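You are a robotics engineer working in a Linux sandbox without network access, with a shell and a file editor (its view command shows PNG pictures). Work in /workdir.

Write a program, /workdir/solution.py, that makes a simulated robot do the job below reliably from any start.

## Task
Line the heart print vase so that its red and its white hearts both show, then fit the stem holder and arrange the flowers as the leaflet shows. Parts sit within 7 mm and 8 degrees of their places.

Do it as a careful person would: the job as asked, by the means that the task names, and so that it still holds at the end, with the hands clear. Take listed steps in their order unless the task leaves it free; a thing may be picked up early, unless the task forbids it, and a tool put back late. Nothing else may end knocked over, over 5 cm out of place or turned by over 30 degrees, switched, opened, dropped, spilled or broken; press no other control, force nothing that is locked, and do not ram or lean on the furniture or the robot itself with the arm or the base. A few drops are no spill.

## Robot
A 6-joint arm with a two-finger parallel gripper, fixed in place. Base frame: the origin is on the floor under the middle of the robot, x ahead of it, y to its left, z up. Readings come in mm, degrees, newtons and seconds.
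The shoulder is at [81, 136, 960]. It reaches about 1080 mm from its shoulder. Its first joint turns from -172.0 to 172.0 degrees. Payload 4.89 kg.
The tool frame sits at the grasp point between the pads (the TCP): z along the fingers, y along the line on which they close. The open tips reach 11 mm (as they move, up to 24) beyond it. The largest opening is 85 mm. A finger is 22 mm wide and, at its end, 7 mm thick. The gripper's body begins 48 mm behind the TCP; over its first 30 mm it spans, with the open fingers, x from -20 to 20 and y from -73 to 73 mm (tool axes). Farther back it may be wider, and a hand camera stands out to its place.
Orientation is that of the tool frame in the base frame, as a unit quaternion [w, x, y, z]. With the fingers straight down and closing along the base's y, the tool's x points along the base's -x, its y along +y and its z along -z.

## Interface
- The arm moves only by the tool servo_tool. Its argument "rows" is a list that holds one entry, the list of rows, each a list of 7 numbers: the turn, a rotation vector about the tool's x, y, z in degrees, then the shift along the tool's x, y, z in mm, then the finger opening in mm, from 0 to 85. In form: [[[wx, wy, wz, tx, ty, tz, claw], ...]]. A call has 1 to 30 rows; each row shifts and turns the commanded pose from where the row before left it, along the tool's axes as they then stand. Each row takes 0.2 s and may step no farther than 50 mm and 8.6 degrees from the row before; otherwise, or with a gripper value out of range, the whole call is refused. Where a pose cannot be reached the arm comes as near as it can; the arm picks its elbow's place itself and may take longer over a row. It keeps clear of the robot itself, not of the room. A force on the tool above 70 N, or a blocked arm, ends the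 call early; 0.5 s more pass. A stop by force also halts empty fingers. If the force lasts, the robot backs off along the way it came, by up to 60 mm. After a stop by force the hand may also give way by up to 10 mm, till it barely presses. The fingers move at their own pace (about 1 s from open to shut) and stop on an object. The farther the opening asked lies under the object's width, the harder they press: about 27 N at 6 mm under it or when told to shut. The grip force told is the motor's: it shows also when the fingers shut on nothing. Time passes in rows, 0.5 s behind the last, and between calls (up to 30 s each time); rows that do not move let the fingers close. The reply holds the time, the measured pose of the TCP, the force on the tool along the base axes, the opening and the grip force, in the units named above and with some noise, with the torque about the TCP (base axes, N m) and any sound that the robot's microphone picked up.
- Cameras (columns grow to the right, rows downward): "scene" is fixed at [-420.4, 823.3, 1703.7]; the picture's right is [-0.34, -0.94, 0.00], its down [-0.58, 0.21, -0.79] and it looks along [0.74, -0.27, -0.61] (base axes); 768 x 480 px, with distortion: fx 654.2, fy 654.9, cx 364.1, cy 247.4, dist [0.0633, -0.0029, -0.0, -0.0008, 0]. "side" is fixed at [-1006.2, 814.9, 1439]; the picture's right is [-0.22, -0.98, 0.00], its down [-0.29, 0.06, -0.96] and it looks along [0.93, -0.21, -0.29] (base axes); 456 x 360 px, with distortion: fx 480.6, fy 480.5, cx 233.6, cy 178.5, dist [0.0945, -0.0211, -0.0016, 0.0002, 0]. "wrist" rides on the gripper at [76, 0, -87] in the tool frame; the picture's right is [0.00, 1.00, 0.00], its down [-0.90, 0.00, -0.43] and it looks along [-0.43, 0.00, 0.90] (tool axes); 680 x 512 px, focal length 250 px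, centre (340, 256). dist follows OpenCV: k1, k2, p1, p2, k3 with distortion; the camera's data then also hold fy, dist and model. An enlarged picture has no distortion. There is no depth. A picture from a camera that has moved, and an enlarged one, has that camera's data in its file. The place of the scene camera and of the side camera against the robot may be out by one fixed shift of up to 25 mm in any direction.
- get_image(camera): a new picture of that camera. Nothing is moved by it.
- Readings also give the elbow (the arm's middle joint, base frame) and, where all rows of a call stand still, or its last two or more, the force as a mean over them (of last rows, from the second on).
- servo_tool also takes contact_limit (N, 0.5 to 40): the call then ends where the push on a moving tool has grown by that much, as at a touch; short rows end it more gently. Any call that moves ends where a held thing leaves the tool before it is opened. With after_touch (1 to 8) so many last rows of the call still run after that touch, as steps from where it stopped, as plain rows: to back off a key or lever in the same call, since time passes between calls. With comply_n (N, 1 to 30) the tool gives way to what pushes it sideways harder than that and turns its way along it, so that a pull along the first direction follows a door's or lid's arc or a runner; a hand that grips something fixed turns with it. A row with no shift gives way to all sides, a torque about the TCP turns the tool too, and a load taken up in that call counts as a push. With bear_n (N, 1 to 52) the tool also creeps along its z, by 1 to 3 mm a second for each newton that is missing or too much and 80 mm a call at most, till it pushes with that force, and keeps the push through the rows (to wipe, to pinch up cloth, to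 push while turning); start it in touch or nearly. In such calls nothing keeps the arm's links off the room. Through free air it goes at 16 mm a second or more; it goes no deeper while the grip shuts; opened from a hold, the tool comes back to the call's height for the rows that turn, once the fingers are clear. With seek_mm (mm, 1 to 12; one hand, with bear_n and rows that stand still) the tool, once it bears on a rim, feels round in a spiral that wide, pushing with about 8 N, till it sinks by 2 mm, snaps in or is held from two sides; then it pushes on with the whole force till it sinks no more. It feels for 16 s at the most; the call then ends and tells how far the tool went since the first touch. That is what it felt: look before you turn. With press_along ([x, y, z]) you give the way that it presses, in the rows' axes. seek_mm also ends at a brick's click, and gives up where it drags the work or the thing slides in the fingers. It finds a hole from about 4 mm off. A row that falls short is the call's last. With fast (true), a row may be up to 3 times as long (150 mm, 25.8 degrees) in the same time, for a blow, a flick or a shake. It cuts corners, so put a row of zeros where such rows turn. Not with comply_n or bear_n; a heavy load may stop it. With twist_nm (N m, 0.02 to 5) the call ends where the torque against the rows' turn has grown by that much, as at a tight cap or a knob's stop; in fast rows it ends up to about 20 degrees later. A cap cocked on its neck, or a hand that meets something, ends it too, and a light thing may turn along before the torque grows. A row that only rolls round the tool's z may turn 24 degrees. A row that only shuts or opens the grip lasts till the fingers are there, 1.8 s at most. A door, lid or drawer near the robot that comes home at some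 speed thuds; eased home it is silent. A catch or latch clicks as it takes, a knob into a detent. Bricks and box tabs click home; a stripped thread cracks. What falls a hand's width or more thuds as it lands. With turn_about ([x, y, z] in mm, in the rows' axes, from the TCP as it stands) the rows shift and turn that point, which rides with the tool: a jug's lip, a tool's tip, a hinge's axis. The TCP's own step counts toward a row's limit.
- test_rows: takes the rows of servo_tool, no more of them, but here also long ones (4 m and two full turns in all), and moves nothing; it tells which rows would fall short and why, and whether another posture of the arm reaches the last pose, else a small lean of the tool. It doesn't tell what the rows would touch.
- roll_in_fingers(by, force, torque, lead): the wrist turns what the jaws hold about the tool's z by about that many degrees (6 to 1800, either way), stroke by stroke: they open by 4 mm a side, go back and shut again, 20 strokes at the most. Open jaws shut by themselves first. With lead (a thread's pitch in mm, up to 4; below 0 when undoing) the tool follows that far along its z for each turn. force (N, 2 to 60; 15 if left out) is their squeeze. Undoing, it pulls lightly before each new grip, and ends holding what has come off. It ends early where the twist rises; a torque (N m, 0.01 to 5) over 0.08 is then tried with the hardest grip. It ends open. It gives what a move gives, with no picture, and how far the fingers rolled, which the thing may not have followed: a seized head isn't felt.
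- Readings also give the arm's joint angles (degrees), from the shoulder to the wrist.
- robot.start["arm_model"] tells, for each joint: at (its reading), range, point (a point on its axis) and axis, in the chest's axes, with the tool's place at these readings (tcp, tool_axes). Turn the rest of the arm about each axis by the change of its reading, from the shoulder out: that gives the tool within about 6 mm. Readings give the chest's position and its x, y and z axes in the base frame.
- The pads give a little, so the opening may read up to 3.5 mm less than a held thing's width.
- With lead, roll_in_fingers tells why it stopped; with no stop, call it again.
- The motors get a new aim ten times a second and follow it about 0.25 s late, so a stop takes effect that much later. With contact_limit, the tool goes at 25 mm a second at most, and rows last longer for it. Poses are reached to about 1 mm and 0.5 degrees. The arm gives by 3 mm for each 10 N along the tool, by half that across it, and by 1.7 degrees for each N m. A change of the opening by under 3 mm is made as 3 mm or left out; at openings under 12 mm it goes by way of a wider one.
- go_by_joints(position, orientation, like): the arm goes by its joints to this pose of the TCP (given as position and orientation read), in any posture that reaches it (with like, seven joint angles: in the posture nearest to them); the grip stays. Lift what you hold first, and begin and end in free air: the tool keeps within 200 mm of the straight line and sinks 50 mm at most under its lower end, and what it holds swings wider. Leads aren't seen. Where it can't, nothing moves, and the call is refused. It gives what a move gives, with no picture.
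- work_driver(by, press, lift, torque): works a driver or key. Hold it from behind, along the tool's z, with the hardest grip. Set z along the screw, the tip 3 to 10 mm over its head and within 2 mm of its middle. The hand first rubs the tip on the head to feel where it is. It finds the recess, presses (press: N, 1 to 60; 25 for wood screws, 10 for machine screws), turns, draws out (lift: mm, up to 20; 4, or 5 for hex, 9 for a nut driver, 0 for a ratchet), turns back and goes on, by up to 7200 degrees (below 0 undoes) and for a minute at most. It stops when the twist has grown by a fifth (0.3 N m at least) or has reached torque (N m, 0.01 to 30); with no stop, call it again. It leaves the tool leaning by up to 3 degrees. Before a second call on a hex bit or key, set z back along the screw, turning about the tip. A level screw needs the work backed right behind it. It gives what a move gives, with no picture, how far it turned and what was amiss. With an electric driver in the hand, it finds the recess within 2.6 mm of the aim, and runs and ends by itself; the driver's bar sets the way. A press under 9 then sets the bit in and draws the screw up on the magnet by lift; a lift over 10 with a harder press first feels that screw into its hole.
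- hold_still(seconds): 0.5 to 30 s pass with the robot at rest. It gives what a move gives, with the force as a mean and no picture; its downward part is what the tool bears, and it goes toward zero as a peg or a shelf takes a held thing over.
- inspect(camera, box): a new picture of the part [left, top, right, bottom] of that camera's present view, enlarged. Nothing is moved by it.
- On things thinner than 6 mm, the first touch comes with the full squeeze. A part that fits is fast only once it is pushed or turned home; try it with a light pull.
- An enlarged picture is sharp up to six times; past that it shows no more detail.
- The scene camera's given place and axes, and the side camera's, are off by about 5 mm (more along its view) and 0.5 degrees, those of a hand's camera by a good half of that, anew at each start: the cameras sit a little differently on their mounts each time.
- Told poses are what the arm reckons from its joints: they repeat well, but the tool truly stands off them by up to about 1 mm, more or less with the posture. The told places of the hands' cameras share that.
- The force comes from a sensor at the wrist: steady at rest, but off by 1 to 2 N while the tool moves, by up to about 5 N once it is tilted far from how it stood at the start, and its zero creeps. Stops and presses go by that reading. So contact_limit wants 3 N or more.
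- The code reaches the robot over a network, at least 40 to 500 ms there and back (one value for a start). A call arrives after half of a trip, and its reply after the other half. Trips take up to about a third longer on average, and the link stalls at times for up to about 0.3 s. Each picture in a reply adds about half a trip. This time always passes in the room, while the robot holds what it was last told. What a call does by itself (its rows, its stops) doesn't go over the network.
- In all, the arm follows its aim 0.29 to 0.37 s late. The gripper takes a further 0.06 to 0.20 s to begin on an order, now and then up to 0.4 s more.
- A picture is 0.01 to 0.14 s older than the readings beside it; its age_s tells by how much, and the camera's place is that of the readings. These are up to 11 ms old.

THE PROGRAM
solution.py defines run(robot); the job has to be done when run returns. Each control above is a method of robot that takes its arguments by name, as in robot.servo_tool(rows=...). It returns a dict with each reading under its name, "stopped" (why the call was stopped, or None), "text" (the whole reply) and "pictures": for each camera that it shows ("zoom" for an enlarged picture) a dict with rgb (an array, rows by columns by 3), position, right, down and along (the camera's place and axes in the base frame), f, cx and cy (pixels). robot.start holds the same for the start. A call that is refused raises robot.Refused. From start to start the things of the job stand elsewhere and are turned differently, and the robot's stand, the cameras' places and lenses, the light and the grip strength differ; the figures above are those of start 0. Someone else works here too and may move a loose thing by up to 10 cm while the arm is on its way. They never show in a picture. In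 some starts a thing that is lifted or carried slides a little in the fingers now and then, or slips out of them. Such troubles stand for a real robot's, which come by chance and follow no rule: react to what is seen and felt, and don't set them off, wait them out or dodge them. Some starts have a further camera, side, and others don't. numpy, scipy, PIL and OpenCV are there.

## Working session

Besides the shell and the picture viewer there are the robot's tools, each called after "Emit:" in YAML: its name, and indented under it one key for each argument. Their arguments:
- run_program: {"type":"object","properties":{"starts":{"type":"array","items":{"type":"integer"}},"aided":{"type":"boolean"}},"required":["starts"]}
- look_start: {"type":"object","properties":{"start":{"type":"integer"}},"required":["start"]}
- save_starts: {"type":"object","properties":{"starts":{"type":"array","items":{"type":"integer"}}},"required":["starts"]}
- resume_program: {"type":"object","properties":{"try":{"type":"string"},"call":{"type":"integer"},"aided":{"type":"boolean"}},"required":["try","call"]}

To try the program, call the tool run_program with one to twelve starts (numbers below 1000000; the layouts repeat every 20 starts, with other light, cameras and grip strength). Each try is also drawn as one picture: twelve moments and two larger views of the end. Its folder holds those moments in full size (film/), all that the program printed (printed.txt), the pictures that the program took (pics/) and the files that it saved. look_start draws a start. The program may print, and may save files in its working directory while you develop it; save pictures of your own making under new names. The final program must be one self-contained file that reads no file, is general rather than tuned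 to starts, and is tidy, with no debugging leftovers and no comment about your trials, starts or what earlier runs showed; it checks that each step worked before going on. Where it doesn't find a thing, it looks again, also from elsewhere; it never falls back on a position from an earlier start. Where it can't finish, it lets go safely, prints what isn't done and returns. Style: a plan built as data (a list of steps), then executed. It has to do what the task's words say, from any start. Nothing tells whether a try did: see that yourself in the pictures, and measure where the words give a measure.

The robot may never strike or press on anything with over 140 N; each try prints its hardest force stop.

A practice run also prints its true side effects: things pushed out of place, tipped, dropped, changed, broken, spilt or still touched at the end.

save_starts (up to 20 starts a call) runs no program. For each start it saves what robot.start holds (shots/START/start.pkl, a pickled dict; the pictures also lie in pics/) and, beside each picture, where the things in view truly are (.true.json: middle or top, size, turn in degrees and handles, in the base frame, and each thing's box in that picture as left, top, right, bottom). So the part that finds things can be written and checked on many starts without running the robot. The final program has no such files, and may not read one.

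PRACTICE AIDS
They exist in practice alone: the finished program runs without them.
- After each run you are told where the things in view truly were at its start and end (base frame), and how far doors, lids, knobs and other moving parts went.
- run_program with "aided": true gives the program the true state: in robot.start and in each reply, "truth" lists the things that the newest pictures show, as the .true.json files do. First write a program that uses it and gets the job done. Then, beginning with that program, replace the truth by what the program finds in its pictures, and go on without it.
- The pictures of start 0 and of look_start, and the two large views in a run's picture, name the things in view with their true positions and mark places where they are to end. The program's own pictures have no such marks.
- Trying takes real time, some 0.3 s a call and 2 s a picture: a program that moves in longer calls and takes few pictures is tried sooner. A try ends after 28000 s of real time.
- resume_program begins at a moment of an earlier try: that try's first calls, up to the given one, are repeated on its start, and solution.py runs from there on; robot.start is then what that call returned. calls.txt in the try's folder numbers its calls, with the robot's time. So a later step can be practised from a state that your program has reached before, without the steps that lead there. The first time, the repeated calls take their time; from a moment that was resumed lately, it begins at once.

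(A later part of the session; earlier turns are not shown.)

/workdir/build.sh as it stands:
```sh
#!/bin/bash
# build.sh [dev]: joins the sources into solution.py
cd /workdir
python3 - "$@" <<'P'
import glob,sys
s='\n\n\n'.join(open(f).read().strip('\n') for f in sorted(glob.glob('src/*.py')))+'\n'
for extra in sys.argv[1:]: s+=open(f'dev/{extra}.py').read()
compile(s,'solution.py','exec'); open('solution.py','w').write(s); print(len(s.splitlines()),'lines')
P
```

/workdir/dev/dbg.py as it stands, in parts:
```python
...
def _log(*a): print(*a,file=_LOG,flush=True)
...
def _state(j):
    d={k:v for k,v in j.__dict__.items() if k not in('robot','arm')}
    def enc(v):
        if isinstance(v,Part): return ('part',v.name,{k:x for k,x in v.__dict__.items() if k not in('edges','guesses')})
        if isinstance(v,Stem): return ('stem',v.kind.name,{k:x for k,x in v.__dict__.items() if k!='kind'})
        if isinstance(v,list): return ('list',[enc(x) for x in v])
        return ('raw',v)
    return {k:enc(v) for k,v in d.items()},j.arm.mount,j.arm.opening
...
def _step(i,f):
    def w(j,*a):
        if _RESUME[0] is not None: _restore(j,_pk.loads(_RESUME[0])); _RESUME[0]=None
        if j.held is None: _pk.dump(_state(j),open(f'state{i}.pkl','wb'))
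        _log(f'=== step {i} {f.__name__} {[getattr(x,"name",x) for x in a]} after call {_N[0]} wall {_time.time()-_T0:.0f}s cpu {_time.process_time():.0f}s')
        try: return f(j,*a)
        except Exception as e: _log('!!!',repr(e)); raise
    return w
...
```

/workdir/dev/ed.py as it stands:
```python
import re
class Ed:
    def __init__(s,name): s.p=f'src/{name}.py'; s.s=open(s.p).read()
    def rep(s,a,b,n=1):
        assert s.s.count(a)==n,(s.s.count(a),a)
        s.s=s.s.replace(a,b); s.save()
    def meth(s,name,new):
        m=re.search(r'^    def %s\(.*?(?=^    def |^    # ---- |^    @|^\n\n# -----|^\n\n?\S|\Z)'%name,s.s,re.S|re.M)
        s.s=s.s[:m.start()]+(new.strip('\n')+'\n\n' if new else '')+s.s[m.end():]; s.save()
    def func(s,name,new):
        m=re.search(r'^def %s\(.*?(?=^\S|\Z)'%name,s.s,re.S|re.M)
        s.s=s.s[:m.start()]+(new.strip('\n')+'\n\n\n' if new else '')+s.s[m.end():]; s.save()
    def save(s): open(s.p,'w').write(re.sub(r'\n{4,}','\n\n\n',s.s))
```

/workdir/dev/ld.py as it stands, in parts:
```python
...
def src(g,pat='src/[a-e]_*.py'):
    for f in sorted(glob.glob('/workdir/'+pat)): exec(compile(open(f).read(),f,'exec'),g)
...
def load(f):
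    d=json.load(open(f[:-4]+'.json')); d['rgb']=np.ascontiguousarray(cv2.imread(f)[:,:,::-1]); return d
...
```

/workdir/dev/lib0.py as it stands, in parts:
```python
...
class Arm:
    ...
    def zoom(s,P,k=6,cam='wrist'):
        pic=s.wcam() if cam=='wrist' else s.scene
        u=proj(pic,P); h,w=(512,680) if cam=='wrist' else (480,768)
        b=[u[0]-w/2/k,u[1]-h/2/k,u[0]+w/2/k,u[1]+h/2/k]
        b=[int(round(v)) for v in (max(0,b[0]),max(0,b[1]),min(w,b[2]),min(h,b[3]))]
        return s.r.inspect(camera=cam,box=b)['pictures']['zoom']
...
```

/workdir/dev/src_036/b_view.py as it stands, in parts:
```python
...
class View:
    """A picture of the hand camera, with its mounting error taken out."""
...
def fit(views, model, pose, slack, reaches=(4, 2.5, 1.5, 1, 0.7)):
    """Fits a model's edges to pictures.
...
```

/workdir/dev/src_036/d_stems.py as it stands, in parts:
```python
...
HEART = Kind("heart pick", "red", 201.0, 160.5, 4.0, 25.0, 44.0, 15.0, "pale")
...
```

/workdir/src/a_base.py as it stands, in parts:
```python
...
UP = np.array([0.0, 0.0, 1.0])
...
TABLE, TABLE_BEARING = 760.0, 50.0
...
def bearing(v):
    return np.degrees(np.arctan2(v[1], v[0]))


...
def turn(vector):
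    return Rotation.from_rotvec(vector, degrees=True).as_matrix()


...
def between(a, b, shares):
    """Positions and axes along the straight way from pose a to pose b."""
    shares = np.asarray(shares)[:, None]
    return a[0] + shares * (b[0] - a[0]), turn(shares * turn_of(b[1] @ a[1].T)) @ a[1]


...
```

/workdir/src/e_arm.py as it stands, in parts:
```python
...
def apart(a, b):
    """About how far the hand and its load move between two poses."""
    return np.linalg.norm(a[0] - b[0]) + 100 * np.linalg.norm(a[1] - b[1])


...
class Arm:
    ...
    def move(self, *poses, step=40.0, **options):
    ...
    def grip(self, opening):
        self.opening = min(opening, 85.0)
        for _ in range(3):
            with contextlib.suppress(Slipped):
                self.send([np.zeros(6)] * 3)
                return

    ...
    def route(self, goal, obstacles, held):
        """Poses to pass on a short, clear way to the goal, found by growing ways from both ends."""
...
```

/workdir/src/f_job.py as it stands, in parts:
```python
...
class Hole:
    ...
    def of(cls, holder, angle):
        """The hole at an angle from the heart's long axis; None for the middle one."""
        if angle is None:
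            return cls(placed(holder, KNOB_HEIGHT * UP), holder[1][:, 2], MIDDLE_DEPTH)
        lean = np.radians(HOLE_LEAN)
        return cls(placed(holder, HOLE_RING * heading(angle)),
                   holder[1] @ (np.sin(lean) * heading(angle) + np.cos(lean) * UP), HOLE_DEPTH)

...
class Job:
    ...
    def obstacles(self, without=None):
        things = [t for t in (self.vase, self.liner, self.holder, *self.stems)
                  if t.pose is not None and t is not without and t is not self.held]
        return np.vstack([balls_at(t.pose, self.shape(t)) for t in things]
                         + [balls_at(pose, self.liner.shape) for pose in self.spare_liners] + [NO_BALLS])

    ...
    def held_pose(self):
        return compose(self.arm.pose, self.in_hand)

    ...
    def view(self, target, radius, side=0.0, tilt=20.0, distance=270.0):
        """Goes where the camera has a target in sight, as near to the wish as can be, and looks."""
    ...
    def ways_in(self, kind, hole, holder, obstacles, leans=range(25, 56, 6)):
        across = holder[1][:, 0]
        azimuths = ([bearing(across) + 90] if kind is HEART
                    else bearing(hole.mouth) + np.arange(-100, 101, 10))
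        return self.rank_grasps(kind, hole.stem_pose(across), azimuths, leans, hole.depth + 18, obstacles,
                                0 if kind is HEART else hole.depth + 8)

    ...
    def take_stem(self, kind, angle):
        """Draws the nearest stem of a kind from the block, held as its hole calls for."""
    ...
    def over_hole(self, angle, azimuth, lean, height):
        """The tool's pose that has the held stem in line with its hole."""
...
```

```bash
cd /workdir && python3 dev/summ.py 037 | cut -c1-400; grep -n -A22 '=== step 4' runs/037_start57/log.txt | cut -c1-170 | head -34; grep -n 'liner_outline' runs/037_*/log.txt | cut -c1-130
```

```text
037_start49 |0 o o o B |1 lip0.30 n1(0.2,0.6) |2 lip0.45 n1(0.1,-0.9) n15(-0.3,-0.2) |3 B d38 |4 |5 d33 |6 d32 |7 d33 |8 d32 |9 H73 d49 |10 d32 |11 H5 F5 d34 |12 H7 F6 d34 |13
037_start57 |0 o o o B |1 !!! Trouble('the pink liner is not where it was') |1 lip0.44 n1(-0.2,-0.2) |2 lip0.41 n1(-0.6,0.4) n1(-0.1,0.1) |3 B d37 |4 !!! Trouble('the heart is not seen in the holder') |4 !!! Trouble('the heart is not seen in the holder') |4 !!! Trouble('the heart is not seen in the holder') |4 !!! Trouble('the heart is not seen in the holder') |4 !!! Trouble('the heart is not seen
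037_start59 |0 o o o B |1 lip0.44 n1(0.3,-0.5) |2 lip0.48 n1(-0.1,0.1) n1(-0.2,-0.2) |3 B d37 |4 |5 d34 |6 d33 |7 d34 |8 d33 |9 H66 d34 |10 d34 |11 d34 |12 d34 |13
037_start60 |0 o o o B |1 lip0.40 n1(-0.1,-0.4) |2 lip0.54 n1(0.3,-0.4) n1(0.4,-0.1) |3 B d37 |4 |5 d33 |6 d33 |7 d34 |8 H5 F6 d34 |9 H76 d34 |10 d34 |11 d33 |12 d33 |13
248:=== step 4 square_heart [] after call 103 wall 164s cpu 17s
249-       > route [ 476.  696. 1137.] 
250-104  152.0 travel<square_heart                1 [ 476.4  695.8 1136.8] F [-0.2  0.3  0.1] g 60.0 0.1  
251-105        look<see_standing<square_heart     inspect [278, 187, 428, 300]
252-       > fit heart_edges [478.9 685.9 896. ] d[-1.1  0.2  0.1] turn[ -0.2  -1.1 -10.2] q=0.39 
253-       > fit heart_edges [480.1 685.8 895.7] d[ 0.1  0.2 -0.2] turn[ 0.6 -1.  -1.4] q=0.56 
254-       > fit heart_edges [479.9 686.7 896. ] d[-0.   1.   0.2] turn[ 0.5  3.1 26. ] q=0.59 
255-!!! Trouble('the heart is not seen in the holder')
256-106  153.8 grip<recover                       3 [ 476.4  695.7 1136.8] F [0.1 0.4 0.1] g 60.0 0.0  
257-107  155.8 grip<recover                       3 [ 476.4  695.7 1136.8] F [0.1 0.6 0.2] g 80.0 0.1  
258-108  158.4 feel<recover                       9 [ 476.2  695.1 1176.6] F [ 0.4  0.4 -0.3] g 80.0 0.1  
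259:=== step 4 square_heart [] after call 108 wall 168s cpu 18s
260-       > route [ 476.  696. 1137.] 
261-109  160.1 travel<square_heart                1 [ 476.5  695.2 1136.5] F [0.  0.1 0.1] g 60.0 0.1  
262-110        look<see_standing<square_heart     inspect [279, 188, 430, 301]
263-       > fit heart_edges [479.  685.9 896. ] d[-1.   0.2  0.1] turn[  0.2  -1.1 -10.9] q=0.45 
264-       > fit heart_edges [480.4 685.5 895.7] d[ 0.5 -0.1 -0.1] turn[ 2.3 -0.5  2.3] q=0.56 
265-       > fit heart_edges [480.2 685.1 895.7] d[ 0.3 -0.5 -0.2] turn[-0.3  3.4 30.6] q=0.51 
266-!!! Trouble('the heart is not seen in the holder')
267-111  161.9 grip<recover                       3 [ 476.5  695.2 1136.5] F [0.1 0.2 0. ] g 60.0 0.1  
268-112  163.7 grip<recover                       3 [ 476.5  695.2 1136.5] F [-0.1  0.4  0.5] g 80.0 0.1  
269-113  166.3 feel<recover                       9 [ 476.6  696.  1176.4] F [-0.2  0.3  0. ] g 80.0 0.1  
270:=== step 4 square_heart [] after call 113 wall 173s cpu 18s
271-       > route [ 476.  696. 1137.] 
272-114  168.0 travel<square_heart                1 [ 476.8  695.9 1137.4] F [-0.2  0.5  0.7] g 60.0 0.0  
273-115        look<see_standing<square_heart     inspect [279, 186, 429, 299]
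274-       > fit heart_edges [479.4 685.6 895.9] d[-0.5 -0.1  0. ] turn[-0.4 -0.7 -5.4] q=0.39 
275-       > fit heart_edges [480.2 685.1 895.7] d[ 0.2 -0.5 -0.1] turn[ 2.  -0.5  1.3] q=0.58 
276-       > fit heart_edges [480.7 686.  896. ] d[0.7 0.3 0.2] turn[ 0.2  2.9 27.3] q=0.49 
277-!!! Trouble('the heart is not seen in the holder')
278-116  170.0 grip<recover                       3 [ 476.8  695.9 1137.4] F [-0.3  0.6  0.3] g 60.0 0.0  
279-117  171.8 grip<recover                       3 [ 476.8  695.9 1137.5] F [-0.2  0.8  0.4] g 80.0 0.0  
280-118  174.4 feel<recover                       9 [ 476.6  695.8 1176.9] F [0.  0.3 0. ] g 80.0 0.0  
281:=== step 4 square_heart [] after call 118 wall 178s cpu 18s
runs/037_start49/log.txt:53:       > fit liner_outline [550.  657.9 898. ] d[ 0.8 -0.2 -0. ] turn[ 0.1  0.1 -0. ] q=0.20 
runs/037_start49/log.txt:103:       > fit liner_outline [551.5 660.7 897.1] d[ 0.4  0.4 -0.9] turn[-0.4 -0.4  0. ] q=0.54 
runs/037_start57/log.txt:53:       > fit liner_outline [479.3 689.5 898.3] d[-0.4  1.1  0.3] turn[-0.3 -0.3 -0. ] q=0.23 
runs/037_start57/log.txt:80:       > fit liner_outline [479.3 688.9 898.3] d[-0.3  0.4  0.3] turn[-0.1 -0.2 -0. ] q=0.21 
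runs/037_start57/log.txt:131:       > fit liner_outline [480.  689.1 897.4] d[ 0.   0.4 -0.6] turn[-0.3  0.3 -0. ] q=0.89 
runs/037_start59/log.txt:53:       > fit liner_outline [504.1 702.6 898.5] d[0.3 0.1 0.5] turn[-0.  0. -0.] q=0.23 
runs/037_start59/log.txt:103:       > fit liner_outline [503.5 703.3 899. ] d[-0.5  1.2  1. ] turn[-0.2  0.3  0. ] q=0.89 
runs/037_start60/log.txt:53:       > fit liner_outline [542.3 657.9 897.8] d[-2.1  1.  -0.2] turn[-0.4 -0.  -0. ] q=0.17 
runs/037_start60/log.txt:101:       > fit liner_outline [543.7 657.6 897.7] d[-1.5  0.2 -0.3] turn[0.1 0.3 0. ] q=0.89 
```

```bash
cd /workdir && ls runs/037_start57/pics | tr '\n' ' ' | cut -c1-900; cat dev/mont.py; sed -n 225,247p runs/037_start57/log.txt | cut -c1-200; sed -n 1,30p dev/t15.py
```

```text
000_scene.json 000_scene.png 000_side.json 000_side.png 000_wrist.json 000_wrist.png 001_wrist.json 001_wrist.png 003_zoom.json 003_zoom.png 005_zoom.json 005_zoom.png 008_zoom.json 008_zoom.png 011_zoom.json 011_zoom.png 013_zoom.json 013_zoom.png 016_zoom.json 016_zoom.png 018_zoom.json 018_zoom.png 021_zoom.json 021_zoom.png 022_zoom.json 022_zoom.png 024_zoom.json 024_zoom.png 027_zoom.json 027_zoom.png 033_zoom.json 033_zoom.png 034_zoom.json 034_zoom.png 036_zoom.json 036_zoom.png 039_zoom.json 039_zoom.png 046_zoom.json 046_zoom.png 052_zoom.json 052_zoom.png 057_zoom.json 057_zoom.png 063_zoom.json 063_zoom.png 064_zoom.json 064_zoom.png 067_zoom.json 067_zoom.png 069_zoom.json 069_zoom.png 073_zoom.json 073_zoom.png 079_zoom.json 079_zoom.png 085_zoom.json 085_zoom.png 091_zoom.json 091_zoom.png 093_zoom.json 093_zoom.png 098_zoom.json 098_zoom.png 100_zoom.json 100_zoom.png 103
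import sys,cv2,numpy as np,glob
# usage: mont.py out cols scale files...
out,cols,sc=sys.argv[1],int(sys.argv[2]),float(sys.argv[3])
ims=[]
for f in sys.argv[4:]:
    im=cv2.imread(f); w,h=int(680*sc),int(512*sc)
    k=min(w/im.shape[1],h/im.shape[0]); im=cv2.resize(im,None,fx=k,fy=k,interpolation=cv2.INTER_AREA)
    c=np.zeros((h,w,3),np.uint8); c[:im.shape[0],:im.shape[1]]=im[:h,:w]
    cv2.putText(c,f.split('/')[-1][:-4],(3,14),0,0.5,(0,255,255),1); ims.append(c)
while len(ims)%cols: ims.append(np.zeros_like(ims[0]))
cv2.imwrite(out,np.vstack([np.hstack(ims[i:i+cols]) for i in range(0,len(ims),cols)]))
       > route [ 667.  581. 1137.] [ 362.  623. 1136.] (0.6s)
 93  138.5 travel<see_held_stem<aim           12 [ 362.7  623.7 1136. ] F [-0.5  0.4  0.1] g 49.6 18.1  
 94        look<see_tip<see_held_stem         inspect [233, 119, 450, 283]
       > trace heart pick end[-1.5 -0.  -1.2] head[  0.2   0.  186. ] seen=1.00 
       > neck_shift -2.4 
       > neck_shift -2.2 
       > tip_seen [-0.7  1.7 -0.2] 
       > see_held_stem in hand [ 77.4   2.  181.6] axis [-23.8  -0.6 -52.1] | at [365.2 630.9 938.8] mid [ 365.6  629.3 1039.2] true [] (0.6s)
       > route [ 446.  692. 1153.] [ 477.  699. 1144.] 
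 95  140.5 travel<aim<plant                   4 [ 477.1  699.  1143.6] F [ 0.2 -0.4  0.5] g 49.6 18.4  
 96        look<aim<plant                     inspect [200, 67, 485, 282]
       > fit holder_edges [479.9 687.2 914.5] d[-0.1 -0.2  3.5] turn[0. 0. 0.] q=0.86 
       > fit holder_edges [480.4 687.5 912.8] d[-0.2 -0.6  1.8] turn[-0.2  0.   0.3] q=0.58 
 97  141.9 settle<aim<plant                   1 [ 477.7  697.6 1136. ] F [ 0.7  0.5 -0.2] g 49.6 18.6  
 98  144.4 feel<push_in<plant                 8 [ 477.3  697.7 1121.4] F [-0.4  0.4  0. ] g 49.6 18.7  
 99  147.4 feel<push_in<plant                 13 [ 476.9  695.7 1093.4] F [-0.4  0.9  0.8] g 49.6 18.0 stopped in row 12: the force on the tool changed by as much as was ask 
100        look<see_neck<push_in              inspect [288, 230, 401, 316]
       > neck_shift -1.8 
       > push_in depth 37.2 
101  149.3 grip<let_go<plant                  3 [ 478.1  695.6 1093.5] F [-0.1  0.   0. ] g 60.0 0.0  
102  150.7 let_go<plant                       3 [ 477.8  698.5 1138.8] F [ 0.5 -0.1 -0.1] g 60.0 0.1  
103        look<see_planted<plant             inspect [242, 115, 452, 273]
       > see_planted 0 
import sys; sys.path.insert(0,'dev')
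from ld import *
from t13 import truth
src(globals())
import re
def logged(run):
    z=sorted(glob.glob(f'runs/{run}/pics/*zoom.png')); L=[l for l in open(f'runs/{run}/log.txt') if ' inspect ' in l]
    return list(zip(z,L))
def mount_of(run):
    return pickle.load(open(f'runs/{run}/state1.pkl','rb'))[1]
def lip(view,pose,r=41.0,b=1.5,z=-1.5):
    points,tangents=ring_edge(r,z*UP,90)
    sight=(placed(pose,points)-view.eye)@pose[1]
    across=b*unit(np.cross(sight,tangents))
    return join_edges([(points+across,tangents),(points-across,tangents)])
if __name__=='__main__':
  ims=[]
  for s in (3,4,6,7,9,10):
    run=f'020_start{s}'; m=mount_of(run); c=np.array(truth(s,'heart print vase')['centre'],float); c[2]=905
    out=[]
    for f,l in logged(run)[7:]:
        if len(out)>=1: break
        v=View(load(f),m,None)
        for model in (vase_edges,lip):
          for sz in (.5,5):
            p,q=fit([v],model,(c,LEVEL),(3,3,sz,.1,.1,.01),(2,1.2,.8,.6))
            out.append(f'{p[0]-c} {q:.2f}')
        u=v.project(c); im=cv2.resize(v.rgb[:,:,::-1].astype(np.uint8),None,fx=1,fy=1)
        ims.append(cv2.resize(cv2.getRectSubPix(draw(v,p,(lip(v,p)[0][::3],)),(280,220),tuple(map(float,u))),None,fx=2,fy=2))
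    print(s,*out)
```

```bash
cd /workdir && cat dev/ld.py; cat > dev/t28.py <<'E'
import sys; sys.path.insert(0,'dev')
from ld import *
src(globals())
def logged(run):
    z=sorted(glob.glob(f'runs/{run}/pics/*zoom.png')); L=[l for l in open(f'runs/{run}/log.txt') if ' inspect ' in l]
    return list(zip(z,L))
def mount_of(run): return pickle.load(open(f'runs/{run}/state1.pkl','rb'))[1]
if __name__=='__main__':
    run,*calls=sys.argv[1:]
    print(*[f for f,l in logged(run) if l.split()[0] in calls])
E
python3 dev/mont.py v/a.png 3 0.62 $(python3 dev/t28.py 037_start57 96 103 105) $(python3 dev/t28.py 037_start59 $(grep -A60 '=== step 9' runs/037_start59/log.txt | grep -m1 'look<aim' | awk '{print $1}') $(grep -A60 '=== step 9' runs/037_start59/log.txt | grep -m1 'look<see_neck<push' | awk '{print $1}') $(grep -A60 '=== step 9' runs/037_start59/log.txt | grep -m1 'look<see_planted' | awk '{print $1}'))
```

```text
import glob,pickle,sys,time
import numpy as np
np.set_printoptions(precision=2, suppress=True, linewidth=170)
def src(g,pat='src/[a-e]_*.py'):
    for f in sorted(glob.glob('/workdir/'+pat)): exec(compile(open(f).read(),f,'exec'),g)
def datasets():
    for f in sorted(glob.glob('/workdir/runs/013_*/data.pkl')):
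        d=pickle.load(open(f,'rb')); d['name']=f.split('/')[-2]; yield d
def tr(d,n): return [t for k,t in d['truth'].items() if k[0]==n]
NOM=(np.zeros(3),np.eye(3))
import cv2
def draw(view,pose,edges,col=(0,255,0),im=None):
    im=np.ascontiguousarray(view.rgb[:,:,::-1].astype(np.uint8)) if im is None else im
    P=pose[0]+edges[0]@pose[1].T
    for u in view.project(P): cv2.circle(im,(int(round(u[0]*16)),int(round(u[1]*16))),12,col,-1,cv2.LINE_AA,4)
    return im
def sheet(ims,cols,out='/workdir/v/a.png',sc=1):
    h=max(i.shape[0] for i in ims); w=max(i.shape[1] for i in ims)
    ims=[np.pad(i if i.ndim==3 else np.dstack([i]*3),((0,h-i.shape[0]),(0,w-i.shape[1]),(0,0))) for i in ims]
    while len(ims)%cols: ims.append(np.zeros_like(ims[0]))
    m=np.vstack([np.hstack(ims[i:i+cols]) for i in range(0,len(ims),cols)])
    cv2.imwrite(out,cv2.resize(m,None,fx=sc,fy=sc,interpolation=cv2.INTER_AREA) if sc!=1 else m)
import json
def load(f):
    d=json.load(open(f[:-4]+'.json')); d['rgb']=np.ascontiguousarray(cv2.imread(f)[:,:,::-1]); return d
def pics(run): return sorted(glob.glob(f'/workdir/runs/{run}*/pics/*zoom.png'))
```

View /workdir/v/a.png

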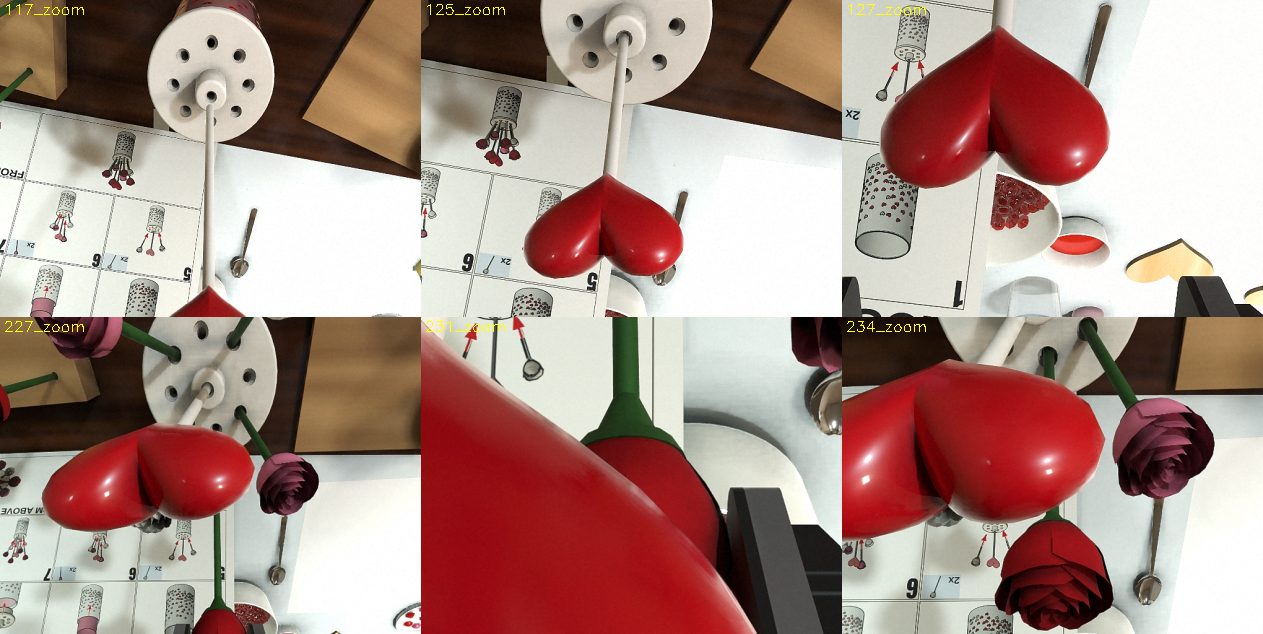

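```bash
cd /workdir && cat > dev/t29.py <<'E'
from t28 import *
for run in ('037_start57','037_start59','037_start60','037_start49'):
    m=mount_of(run); st=pickle.load(open(f'runs/{run}/state4.pkl','rb'))[0]
    h=[x[2]['pose'] for x in st['stems'][1] if x[1].startswith('heart')][0]
    f=[f for f,l in logged(run) if 'square_h' in l][0]
    v=View(load(f),m,None); out=[]
    for sl in ((1.5,1.5,.5,1.5,1.5,15),(1.5,1.5,3,1.5,1.5,15),(2,2,4,2.5,2.5,15)):
        for dz in (0,-5,5):
            p,q=max((fit([v],heart_edges,(h[0]+dz*UP,h[1]@turn(y*UP)),sl,(6,4,2.5,1.5,1)) for y in (0,-15,15)),key=lambda x:x[1])
            out.append(f'{q:.2f} z{p[0][2]:.1f} y{bearing(p[1][:,0]):.0f} |')
        out.append('\n   ')
    print(run,m[0],h[0],'\n   ',*out)
E
PYTHONPATH=dev python3 dev/t29.py; grep -h -A2 'look<aim' runs/037_start57/log.txt runs/037_start60/log.txt | grep 'fit holder' | awk '{print $6,$NF}' | tr '\n' ' '; grep -h 'calibrate\|is_seated' runs/037*/log.txt | cut -c1-140
```

```text
914.5] q=0.86 912.8] q=0.58 912.9] q=0.69 912.9] q=0.70 912.4] q=0.86 912.4] q=0.86 912.4] q=0.88 912.4] q=0.86 913. q=0.87 912.9] q=0.87 912.2] q=0.85 912.2] q=0.85 912.4] q=0.85 912.4] q=0.86 912.9] q=0.70 912.9] q=0.71 912.2] q=0.71 912.3] q=0.72 912.9] q=0.79 912.8] q=0.80 912.2] q=0.69 912.3] q=0.68        > calibrate mount [-0.1  1.7  3.4] [-0.1 -0.  -0. ] holder [307.  763.8 804.1] err 0.10 (0.7s)
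       > is_seated False [-244.1  103.5 -100.1] (0.9s)
       > is_seated True [-0.8 -0.7  8.5] (0.7s)
       > calibrate mount [-0.6 -0.1 -4.5] [-0. -0.  0.] holder [288.3 784.2 804. ] err 0.10 (0.7s)
       > is_seated False [-191.7   96.  -101. ] (0.9s)
       > is_seated True [ 0.2 -1.2  8.6] (0.6s)
       > calibrate mount [-2.  -1.  -1.5] [ 0.  -0.1 -0. ] holder [349.4 762.5 805.2] err 0.10 (0.7s)
       > is_seated False [-154.6   60.6 -101. ] (0.9s)
       > is_seated True [-0.3 -0.7  7.4] (0.7s)
       > calibrate mount [ 2.1 -0.3  2.5] [-0.  0. -0.] holder [342.6 756.1 804.5] err 0.14 (0.7s)
       > is_seated False [-202.4   98.7 -100.2] (0.9s)
       > is_seated True [ 0.2 -0.4  7.2] (0.7s)Traceback (most recent call last):
  File "/workdir/dev/t29.py", line 1, in <module>
    from t28 import *
  File "/workdir/dev/t28.py", line 2, in <module>
    from ld import *
  File "/workdir/dev/ld.py", line 11, in <module>
    import cv2
ModuleNotFoundError: No module named 'cv2'
```

```bash
cd /workdir && sed -i '1s/^/import sys; sys.path.insert(0,"dev")\n/' dev/t29.py && python3 dev/t29.py
```

```text
037_start57 [-0.56 -0.12 -4.53] [479.96 685.66 895.88] 
    0.59 z896.0 y5 | 0.86 z892.1 y-30 | 0.41 z901.2 y-11 | 
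    0.50 z900.1 y-56 | 0.95 z893.2 y-30 | 0.38 z904.8 y-46 | 
    0.58 z903.2 y-61 | 0.94 z893.3 y-30 | 0.44 z904.0 y-34 | 
   
037_start59 [-1.97 -0.98 -1.51] [503.6  702.15 894.75] 
    0.97 z895.0 y-35 | 0.94 z890.0 y-34 | 0.67 z898.7 y-29 | 
    0.97 z895.1 y-36 | 0.98 z894.8 y-35 | 0.97 z895.2 y-36 | 
    0.97 z895.1 y-36 | 0.98 z894.9 y-35 | 0.98 z895.2 y-36 | 
   
037_start60 [ 2.14 -0.28  2.54] [544.32 656.25 894.21] 
    0.98 z894.6 y-38 | 0.84 z889.8 y-33 | 0.75 z898.8 y-42 | 
    0.94 z895.1 y-39 | 0.98 z894.6 y-38 | 0.94 z895.2 y-39 | 
    0.98 z894.7 y-38 | 0.98 z894.8 y-38 | 0.94 z895.1 y-39 | 
   
037_start49 [-0.1   1.71  3.41] [549.66 660.2  894.68] 
    0.95 z893.9 y-39 | 0.49 z890.3 y-48 | 0.67 z899.4 y-44 | 
    0.67 z898.3 y-44 | 0.64 z898.4 y-53 | 0.95 z893.7 y-39 | 
    0.67 z899.7 y-51 | 0.67 z898.5 y-53 | 0.95 z893.7 y-39 | 
   
```

```bash
cd /workdir && python3 - <<'E'
import sys; sys.path.insert(0,'dev')
from ed import Ed
e=Ed('f_job')
e.rep('''            pose, quality = max((fit([view], heart_edges, (stem.pose[0], stem.pose[1] @ turn(yaw * UP)),
                                     (1.5, 1.5, 0.5, 1.5, 1.5, 15), (6, 4, 2.5, 1.5, 1))
                                 for yaw in (0, -15, 15)), key=lambda found: found[1])
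''','''            pose, quality = fit_heart(view, stem.pose)
''')
e.rep("np.linalg.norm(off) < 8 and abs(off[2]) < 3","np.linalg.norm(off) < 9 and abs(off[2]) < 4.5")
e=Ed('d_stems')
e.rep('''def trace(view''','''def fit_heart(view, pose):
    """The upright heart's pose, and the share of its outline that is seen."""
    fits = []
    for rise, yaw in itertools.product((0, -4, 4), (0, -15, 15)):
        guess = pose[0] + rise * UP, pose[1] @ turn(yaw * UP)
        fits.append(fit([view], heart_edges, guess, (1.5, 1.5, 1, 1.5, 1.5, 15), (6, 4, 2.5, 1.5, 1)))
        if fits[-1][1] > 0.93:
            break
    return max(fits, key=lambda found: found[1])


def trace(view''')
E
cat > dev/x5.py <<'E'

# drop experiment: lets stems go on their way, takes pictures, carries on without them
_rnd=np.random.default_rng(int(_time.time()))
_plant=Job.plant; _DROPS=[]
def _fall_views(j,middle):
    return [j.view(middle,230,side,tilt,dist) for side,tilt,dist in ((-35,15,380),(0,0,380),(35,15,380),(0,35,400))]
def _xplant(j,kind,angle):
    if _rnd.random()>(0.3 if kind is HEART else 0.6): return _plant(j,kind,angle)
    j.take_stem(kind,angle); stem=j.held
    hole=Hole.of(j.holder.pose,angle)
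    _,az,lean=j.ways_in(kind,hole,j.holder.pose,j.obstacles(),[j.lean])[0]
    way=[j.arm.pose]+j.arm.route(j.over_hole(angle,az,lean,14),j.obstacles(),j.load())
    d=np.cumsum([0]+[apart(a,b) for a,b in itertools.pairwise(way)]); x=_rnd.random()*d[-1]; k=np.searchsorted(d,x)
    p,a=between(way[k-1],way[k],[(x-d[k-1])/(d[k]-d[k-1])])
    j.arm.move(*way[1:k],(p[0],a[0])); at=j.held_pose(); j.held=None; stem.state='fallen'; stem.pose=None
    j.arm.grip(j.arm.gap+8); j.robot.hold_still(seconds=2)
    views=_fall_views(j,np.append(at[0][:2],TABLE+50))
    for v in views: v.rgb=v.rgb.astype(np.float16)
    _DROPS.append(dict(kind=kind.name,at=at,views=[v.__dict__ for v in views],truth=_ALL[-4:],state=_state(j),share=x/d[-1]))
    _pk.dump(_DROPS,open('drops.pkl','wb')); _log('DROP',kind.name,at[0],x/d[-1])
PLAN=[(n,_step(i,_xplant) if n.startswith('put') else (lambda j:None) if n.startswith('square') else f,a) for i,(n,f,a) in enumerate(PLAN)]
E
./build.sh dbg x5
```

```text
1687 lines
```

Emit:
run_program:
  starts: [1,2,4,5,6,7]
  aided: true

```text
start 1: the program ran to its end; ended at 368 s after 260 calls; force stops 0; side effects: stem on the floor; stem on the floor; picture: runs/038_start1/film.png
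truly, at the start (base frame, mm): heart print vase middle [535.0, 692.0, 833.0], turned 30.0 degrees; pink card liner middle [404.0, 818.0, 831.0], turned -45.0 degrees; stem holder middle [329.0, 743.0, 796.0], turned -45.0 degrees; heart pick middle [709.0, 531.0, 864.0], turned -60.0 degrees; red rose middle [670.0, 597.0, 848.0], turned -60.0 degrees; white rosebud middle [563.0, 532.0, 831.0], turned -60.0 degrees; red rose middle [745.0, 466.0, 848.0], turned -60.0 degrees; pink rosebud middle [601.0, 470.0, 831.0], turned -60.0 degrees; red rose middle [617.0, 566.0, 848.0], turned -60.0 degrees; white rosebud middle [638.0, 405.0, 831.0], turned -60.0 degrees; red rose middle [691.0, 435.0, 848.0], turned -60.0 degrees; pink rosebud middle [653.0, 500.0, 831.0], turned -60.0 degrees
truly, at the end (base frame, mm): heart print vase middle [535.0, 692.0, 833.0], turned 30.0 degrees; pink card liner middle [534.0, 692.0, 836.0], turned -50.0 degrees; stem holder middle [534.0, 692.0, 903.0], turned -37.0 degrees; heart pick middle [721.0, 524.0, 804.0], turned -83.0 degrees; red rose middle [765.0, 363.0, 788.0], turned -101.0 degrees; white rosebud middle [496.0, 686.0, 944.0], turned -52.0 degrees; red rose middle [735.0, 407.0, 797.0], turned 27.0 degrees; pink rosebud middle [530.0, 730.0, 944.0], turned -35.0 degrees; red rose middle [568.0, 664.0, 960.0], turned -53.0 degrees; white rosebud middle [745.0, 517.0, 9.0], turned -110.0 degrees; red rose middle [567.0, 733.0, 771.0], turned 127.0 degrees; pink rosebud middle [217.0, 123.0, 68.0], turned -18.0 degrees
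truly, parts that move: butterfly box flap turns from 0 (shut) to 95 (open) degrees: -0 at the start, -0 to -0 on the way, -0 at the end; easel strut turns from 0 (shut) to 45 (open) degrees: 45.2 at the start, 45.2 to 45.2 on the way, 45.2 at the end
All done.

start 2: the program ran to its end; ended at 371 s after 268 calls; force stops 0; side effects: stem on the floor; picture: runs/038_start2/film.png
truly, at the start (base frame, mm): heart print vase middle [485.0, 710.0, 833.0], turned 29.0 degrees; pink card liner middle [396.0, 821.0, 831.0], turned -42.0 degrees; stem holder middle [325.0, 742.0, 796.0], turned -42.0 degrees; heart pick middle [707.0, 539.0, 864.0], turned -48.0 degrees; red rose middle [654.0, 595.0, 847.0], turned -48.0 degrees; white rosebud middle [563.0, 511.0, 831.0], turned -48.0 degrees; red rose middle [755.0, 484.0, 847.0], turned -48.0 degrees; pink rosebud middle [613.0, 457.0, 831.0], turned -48.0 degrees; red rose middle [609.0, 554.0, 848.0], turned -48.0 degrees; white rosebud middle [663.0, 401.0, 831.0], turned -48.0 degrees; red rose middle [708.0, 441.0, 848.0], turned -48.0 degrees; pink rosebud middle [658.0, 497.0, 831.0], turned -48.0 degrees
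truly, at the end (base frame, mm): heart print vase middle [485.0, 710.0, 833.0], turned 29.0 degrees; pink card liner middle [484.0, 710.0, 836.0], turned -42.0 degrees; stem holder middle [485.0, 710.0, 903.0], turned -36.0 degrees; heart pick middle [685.0, 529.0, 805.0], turned -24.0 degrees; red rose middle [596.0, 612.0, 771.0], turned 39.0 degrees; white rosebud middle [501.0, 654.0, 769.0], turned -102.0 degrees; red rose middle [592.0, 499.0, 884.0], turned 115.0 degrees; pink rosebud middle [479.0, 748.0, 944.0], turned -20.0 degrees; red rose middle [434.0, 635.0, 771.0], turned 85.0 degrees; white rosebud middle [447.0, 703.0, 944.0], turned -44.0 degrees; red rose middle [521.0, 685.0, 960.0], turned -46.0 degrees; pink rosebud middle [535.0, 151.0, 9.0], turned -155.0 degrees
truly, parts that move: butterfly box flap turns from 0 (shut) to 95 (open) degrees: -0 at the start, -0 to -0 on the way, -0 at the end
All done.

start 4: the program ran to its end; ended at 489 s after 274 calls; force stops 0; side effects: stem on the floor; stem on the floor; stem on the floor; picture: runs/038_start4/film.png
truly, at the start (base frame, mm): heart print vase middle [479.0, 668.0, 833.0], turned 56.0 degrees; pink card liner middle [383.0, 839.0, 831.0], turned -44.0 degrees; stem holder middle [309.0, 763.0, 796.0], turned -44.0 degrees; heart pick middle [704.0, 527.0, 864.0], turned -54.0 degrees; red rose middle [658.0, 588.0, 847.0], turned -54.0 degrees; white rosebud middle [559.0, 514.0, 831.0], turned -54.0 degrees; red rose middle [747.0, 467.0, 847.0], turned -54.0 degrees; pink rosebud middle [603.0, 454.0, 830.0], turned -54.0 degrees; red rose middle [609.0, 552.0, 848.0], turned -54.0 degrees; white rosebud middle [647.0, 393.0, 830.0], turned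 -54.0 degrees; red rose middle [696.0, 430.0, 848.0], turned -54.0 degrees; pink rosebud middle [652.0, 491.0, 831.0], turned -54.0 degrees
truly, at the end (base frame, mm): heart print vase middle [479.0, 668.0, 833.0], turned 56.0 degrees; pink card liner middle [479.0, 668.0, 836.0], turned -49.0 degrees; stem holder middle [480.0, 668.0, 903.0], turned -35.0 degrees; heart pick middle [479.0, 670.0, 994.0], turned -35.0 degrees; red rose middle [98.0, 250.0, 40.0], turned 166.0 degrees; white rosebud middle [236.0, 198.0, 9.0], turned -78.0 degrees; red rose middle [443.0, 692.0, 960.0], turned -84.0 degrees; pink rosebud middle [565.0, 432.0, 769.0], turned -139.0 degrees; red rose middle [514.0, 608.0, 771.0], turned 77.0 degrees; white rosebud middle [-500.0, 211.0, 9.0], turned -78.0 degrees; red rose middle [685.0, 468.0, 810.0], turned 163.0 degrees; pink rosebud middle [485.0, 629.0, 944.0], turned -96.0 degrees
truly, parts that move: butterfly box flap turns from 0 (shut) to 95 (open) degrees: -0 at the start, -0 to -0 on the way, -0 at the end
All done.

start 5: the program ran to its end; ended at 346 s after 272 calls; force stops 0; side effects: stem on the floor; picture: runs/038_start5/film.png
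truly, at the start (base frame, mm): heart print vase middle [532.0, 653.0, 833.0], turned 39.0 degrees; pink card liner middle [416.0, 849.0, 831.0], turned -38.0 degrees; stem holder middle [350.0, 766.0, 796.0], turned -38.0 degrees; heart pick middle [703.0, 546.0, 864.0], turned -40.0 degrees; red rose middle [644.0, 595.0, 847.0], turned -40.0 degrees; white rosebud middle [565.0, 499.0, 831.0], turned -40.0 degrees; red rose middle [759.0, 498.0, 847.0], turned -40.0 degrees; pink rosebud middle [622.0, 451.0, 830.0], turned -40.0 degrees; red rose middle [605.0, 548.0, 848.0], turned -40.0 degrees; white rosebud middle [679.0, 404.0, 831.0], turned -40.0 degrees; red rose middle [718.0, 449.0, 848.0], turned -40.0 degrees; pink rosebud middle [661.0, 498.0, 831.0], turned -40.0 degrees
truly, at the end (base frame, mm): heart print vase middle [532.0, 653.0, 833.0], turned 39.0 degrees; pink card liner middle [532.0, 654.0, 836.0], turned -47.0 degrees; stem holder middle [533.0, 653.0, 903.0], turned -40.0 degrees; heart pick middle [792.0, 503.0, 807.0], turned 170.0 degrees; red rose middle [354.0, 609.0, 765.0], turned -84.0 degrees; white rosebud middle [660.0, 600.0, 810.0], turned 29.0 degrees; red rose middle [734.0, 616.0, 11.0], turned -36.0 degrees; pink rosebud middle [530.0, 691.0, 944.0], turned -18.0 degrees; red rose middle [706.0, 645.0, 826.0], turned -22.0 degrees; white rosebud middle [495.0, 649.0, 944.0], turned -49.0 degrees; red rose middle [566.0, 624.0, 960.0], turned -24.0 degrees; pink rosebud middle [696.0, 641.0, 789.0], turned 13.0 degrees
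truly, parts that move: butterfly box flap turns from 0 (shut) to 95 (open) degrees: -0 at the start, -0 to -0 on the way, -0 at the end
All done.

start 6: the program ran to its end; ended at 354 s after 228 calls; force stops 0; side effects: stem on the floor; stem on the floor; picture: runs/038_start6/film.png
truly, at the start (base frame, mm): heart print vase middle [537.0, 662.0, 833.0], turned 27.0 degrees; pink card liner middle [401.0, 841.0, 831.0], turned -33.0 degrees; stem holder middle [343.0, 752.0, 796.0], turned -33.0 degrees; heart pick middle [699.0, 535.0, 864.0], turned -44.0 degrees; red rose middle [643.0, 588.0, 847.0], turned -44.0 degrees; white rosebud middle [558.0, 498.0, 831.0], turned -44.0 degrees; red rose middle [751.0, 483.0, 847.0], turned -44.0 degrees; pink rosebud middle [610.0, 447.0, 831.0], turned -44.0 degrees; red rose middle [600.0, 544.0, 848.0], turned -44.0 degrees; white rosebud middle [664.0, 395.0, 831.0], turned -44.0 degrees; red rose middle [707.0, 438.0, 848.0], turned -44.0 degrees; pink rosebud middle [653.0, 490.0, 831.0], turned -44.0 degrees; red card liner middle [238.0, 817.0, 831.0], turned -33.0 degrees
truly, at the end (base frame, mm): heart print vase middle [537.0, 662.0, 833.0], turned 28.0 degrees; pink card liner middle [537.0, 663.0, 836.0], turned -28.0 degrees; stem holder middle [537.0, 662.0, 903.0], turned -123.0 degrees; heart pick middle [580.0, 637.0, 976.0], turned -108.0 degrees; red rose middle [644.0, 589.0, 847.0], turned -44.0 degrees; white rosebud middle [553.0, 595.0, 769.0], turned -85.0 degrees; red rose middle [751.0, 483.0, 847.0], turned -44.0 degrees; pink rosebud middle [206.0, 172.0, 9.0], turned 64.0 degrees; red rose middle [573.0, 567.0, 771.0], turned 149.0 degrees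; white rosebud middle [529.0, 699.0, 944.0], turned -125.0 degrees; red rose middle [707.0, 438.0, 848.0], turned -44.0 degrees; pink rosebud middle [478.0, 425.0, 9.0], turned 125.0 degrees; stem block middle [654.0, 491.0, 780.0], turned -44.0 degrees; leaflet middle [734.0, 704.0, 893.0], turned -46.0 degrees
truly, parts that move: butterfly box flap turns from 0 (shut) to 95 (open) degrees: -0 at the start, -0 to -0 on the way, -0 at the end
Trying to put a red rose in the hole at 90 degrees: that is out of reach.
Trying to put a red rose in the hole at 90 degrees: no clear way was found.
Trying to put a red rose in the hole at 90 degrees: no clear way was found.
Trying to put a red rose in the hole at 90 degrees: that is out of reach.
Trying to put a red rose in the hole at 90 degrees: no clear way was found.
Trying to put a red rose in the hole at 90 degrees: that is out of reach.
Not done: put a red rose in the hole at 90 degrees; put a red rose in the hole at 0 degrees; put a red rose in the hole at 180 degrees; put a red rose in the hole at 270 degrees; take the hand clear

start 7: the program ran to its end; ended at 366 s after 277 calls; force stops 0; side effects: stem on the floor; stem on the floor; stem on the floor; stem on the floor; picture: runs/038_start7/film.png
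truly, at the start (base frame, mm): heart print vase middle [528.0, 686.0, 833.0], turned 50.0 degrees; pink card liner middle [400.0, 814.0, 831.0], turned -48.0 degrees; stem holder middle [322.0, 743.0, 796.0], turned -48.0 degrees; heart pick middle [694.0, 522.0, 864.0], turned -57.0 degrees; red rose middle [652.0, 585.0, 847.0], turned -57.0 degrees; white rosebud middle [548.0, 516.0, 831.0], turned -57.0 degrees; red rose middle [734.0, 459.0, 847.0], turned -57.0 degrees; pink rosebud middle [589.0, 455.0, 830.0], turned -57.0 degrees; red rose middle [601.0, 552.0, 848.0], turned -57.0 degrees; white rosebud middle [630.0, 392.0, 830.0], turned -57.0 degrees; red rose middle [681.0, 425.0, 848.0], turned -57.0 degrees; pink rosebud middle [640.0, 488.0, 831.0], turned -57.0 degrees
truly, at the end (base frame, mm): heart print vase middle [528.0, 686.0, 833.0], turned 50.0 degrees; pink card liner middle [529.0, 685.0, 836.0], turned -49.0 degrees; stem holder middle [528.0, 685.0, 903.0], turned -38.0 degrees; heart pick middle [525.0, 685.0, 994.0], turned -38.0 degrees; red rose middle [532.0, 632.0, 11.0], turned -25.0 degrees; white rosebud middle [838.0, 248.0, 9.0], turned 165.0 degrees; red rose middle [486.0, 653.0, 771.0], turned -154.0 degrees; pink rosebud middle [813.0, 458.0, 9.0], turned 90.0 degrees; red rose middle [405.0, 571.0, 771.0], turned -130.0 degrees; white rosebud middle [566.0, 690.0, 944.0], turned 40.0 degrees; red rose middle [545.0, 765.0, 771.0], turned 29.0 degrees; pink rosebud middle [339.0, -294.0, 9.0], turned -87.0 degrees
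truly, parts that move: butterfly box flap turns from 0 (shut) to 95 (open) degrees: -0 at the start, -0 to -0 on the way, -0 at the end; easel strut turns from 0 (shut) to 45 (open) degrees: 45.2 at the start, 45.2 to 45.2 on the way, 45.2 at the end
All done.
```

```bash
cd /workdir && python3 dev/summ.py 038 | cut -c1-300; grep -n 'calibrate\|best_turn\|is_seated\|DROP\|=== step\|!!!' runs/038_start6/log.txt | cut -c1-130 | head -24; grep -n -B12 -m1 'out of reach' runs/038_start6/log.txt | cut -c1-170
```

```text
038_start1 |0 o o o B |1 lip0.31 n1(-0.7,0.5) |2 lip0.42 n1(0.3,-0.3) n1(-0.5,-0.2) |3 B |5 |6 d33 |7 d34 |8 |9 |10 d33 |11 |12 |13
038_start2 |0 o o o B |1 lip0.38 n1(0.9,0.3) |2 lip0.54 n1(0.1,-0.1) n1(0.1,-0.5) |3 B |5 |6 d33 |7 d33 |8 |9 |10 d33 |11 |12 |13
038_start4 |0 o o o B |1 lip0.36 n1(-0.7,-0.0) |2 lip0.48 n1(-0.1,-0.4) n1(-0.5,0.2) |3 B d38 |5 |6 |7 |8 d34 |9 |10 |11 d34 |12 |13
038_start5 |0 o o o B |1 lip0.35 n1(-0.8,-0.6) |2 lip0.56 n1(-0.0,0.8) n1(-0.3,-0.2) |3 B |5 |6 d33 |7 d32 |8 |9 |10 d33 |11 F3 |12 |13
038_start6 |0 o o o B |1 lip0.33 n1(0.3,0.2) |2 lip0.48 n1(-1.1,-1.6) n2(-0.1,0.1) |3 B |5 |6 d32 |7 |8 |9 d-1 F3 F31 !!! Trouble('that is out of reach') |9 !!! Trouble('no clear way was found') |9 !!! Trouble('no clear way was found') |9 !!! Trouble('that is out of reach') |9 !!! Trouble('no clear 
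038_start7 |0 o o o B |1 lip0.31 n1(-0.7,-0.6) |2 lip0.43 n1(-0.7,-1.6) n1(0.2,-0.4) |3 B d37 |5 d33 |6 |7 |8 |9 |10 |11 |12 |13
2:=== step 0 survey [] after call 1 wall 1s cpu 1s
43:       > calibrate mount [ 2.3 -1.  -3.2] [0.  0.1 0. ] holder [343.2 752.4 804.8] err 0.11 (0.7s)
44:=== step 1 line_vase [] after call 15 wall 25s cpu 7s
106:=== step 2 fit_holder [] after call 43 wall 62s cpu 9s
118:       > is_seated False [-193.4   89.5 -101.9] (0.9s)
132:       > best_turn yaw -39 (2.5s)
178:       > is_seated True [0.7 0.3 6.8] (0.7s)
179:=== step 3 _xplant ['heart pick', None] after call 70 wall 116s cpu 15s
215:DROP heart pick [554.7 688.6 988.5] 0.862081268777512
216:=== step 5 _xplant ['white rosebud', 45] after call 92 wall 148s cpu 17s
254:DROP white rosebud [548.8 572.5 891.4] 0.37180399491676697
255:=== step 6 _xplant ['white rosebud', 225] after call 115 wall 175s cpu 18s
297:=== step 7 _xplant ['pink rosebud', 135] after call 135 wall 207s cpu 19s
333:DROP pink rosebud [537.5 588.1 940.1] 0.6176326851111904
334:=== step 8 _xplant ['pink rosebud', 315] after call 156 wall 235s cpu 20s
371:DROP pink rosebud [587.7 519.1 841.7] 0.4951288443557631
372:=== step 9 _xplant ['red rose', 90] after call 178 wall 268s cpu 21s
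454:!!! Trouble('that is out of reach')
458:=== step 9 _xplant ['red rose', 90] after call 210 wall 329s cpu 24s
459:!!! Trouble('no clear way was found')
463:=== step 9 _xplant ['red rose', 90] after call 212 wall 356s cpu 36s
464:!!! Trouble('no clear way was found')
468:=== step 9 _xplant ['red rose', 90] after call 214 wall 381s cpu 47s
477:!!! Trouble('that is out of reach')
442-       > trace red rose end[-1.5  0.1 37.6] head[ -0.7   0.1 157. ] seen=1.00 
443-       > neck_shift -0.0 
444-       > neck_shift 0.8 
445-       > tip_seen [18.4 24.9  2.3] 
446-       > route [ 396.  582. 1102.] 
447-207  284.5 travel<see_held_stem<aim           1 [ 395.7  582.  1101.3] F [-1.7  0.9  0.2] g 28.3 20.6  
448-208        look<see_tip<see_held_stem         inspect [210, 96, 472, 294]
449-       > trace red rose end[ 0.2 -0.  -3. ] head[  0.7  -0.1 157. ] seen=0.91 
450-       > neck_shift 0.8 
451-       > neck_shift 0.6 
452-       > tip_seen [ 0.  -0.4  0.1] 
453-       > see_held_stem in hand [ 69.3   0.2 153.8] axis [-25.3  -0.1 -51.4] | at [418.7 611.3 936.8] mid [ 409.   598.8 1019.8] true [([410.0, 599.0, 1020.0], -32.0, 
454:!!! Trouble('that is out of reach')
```

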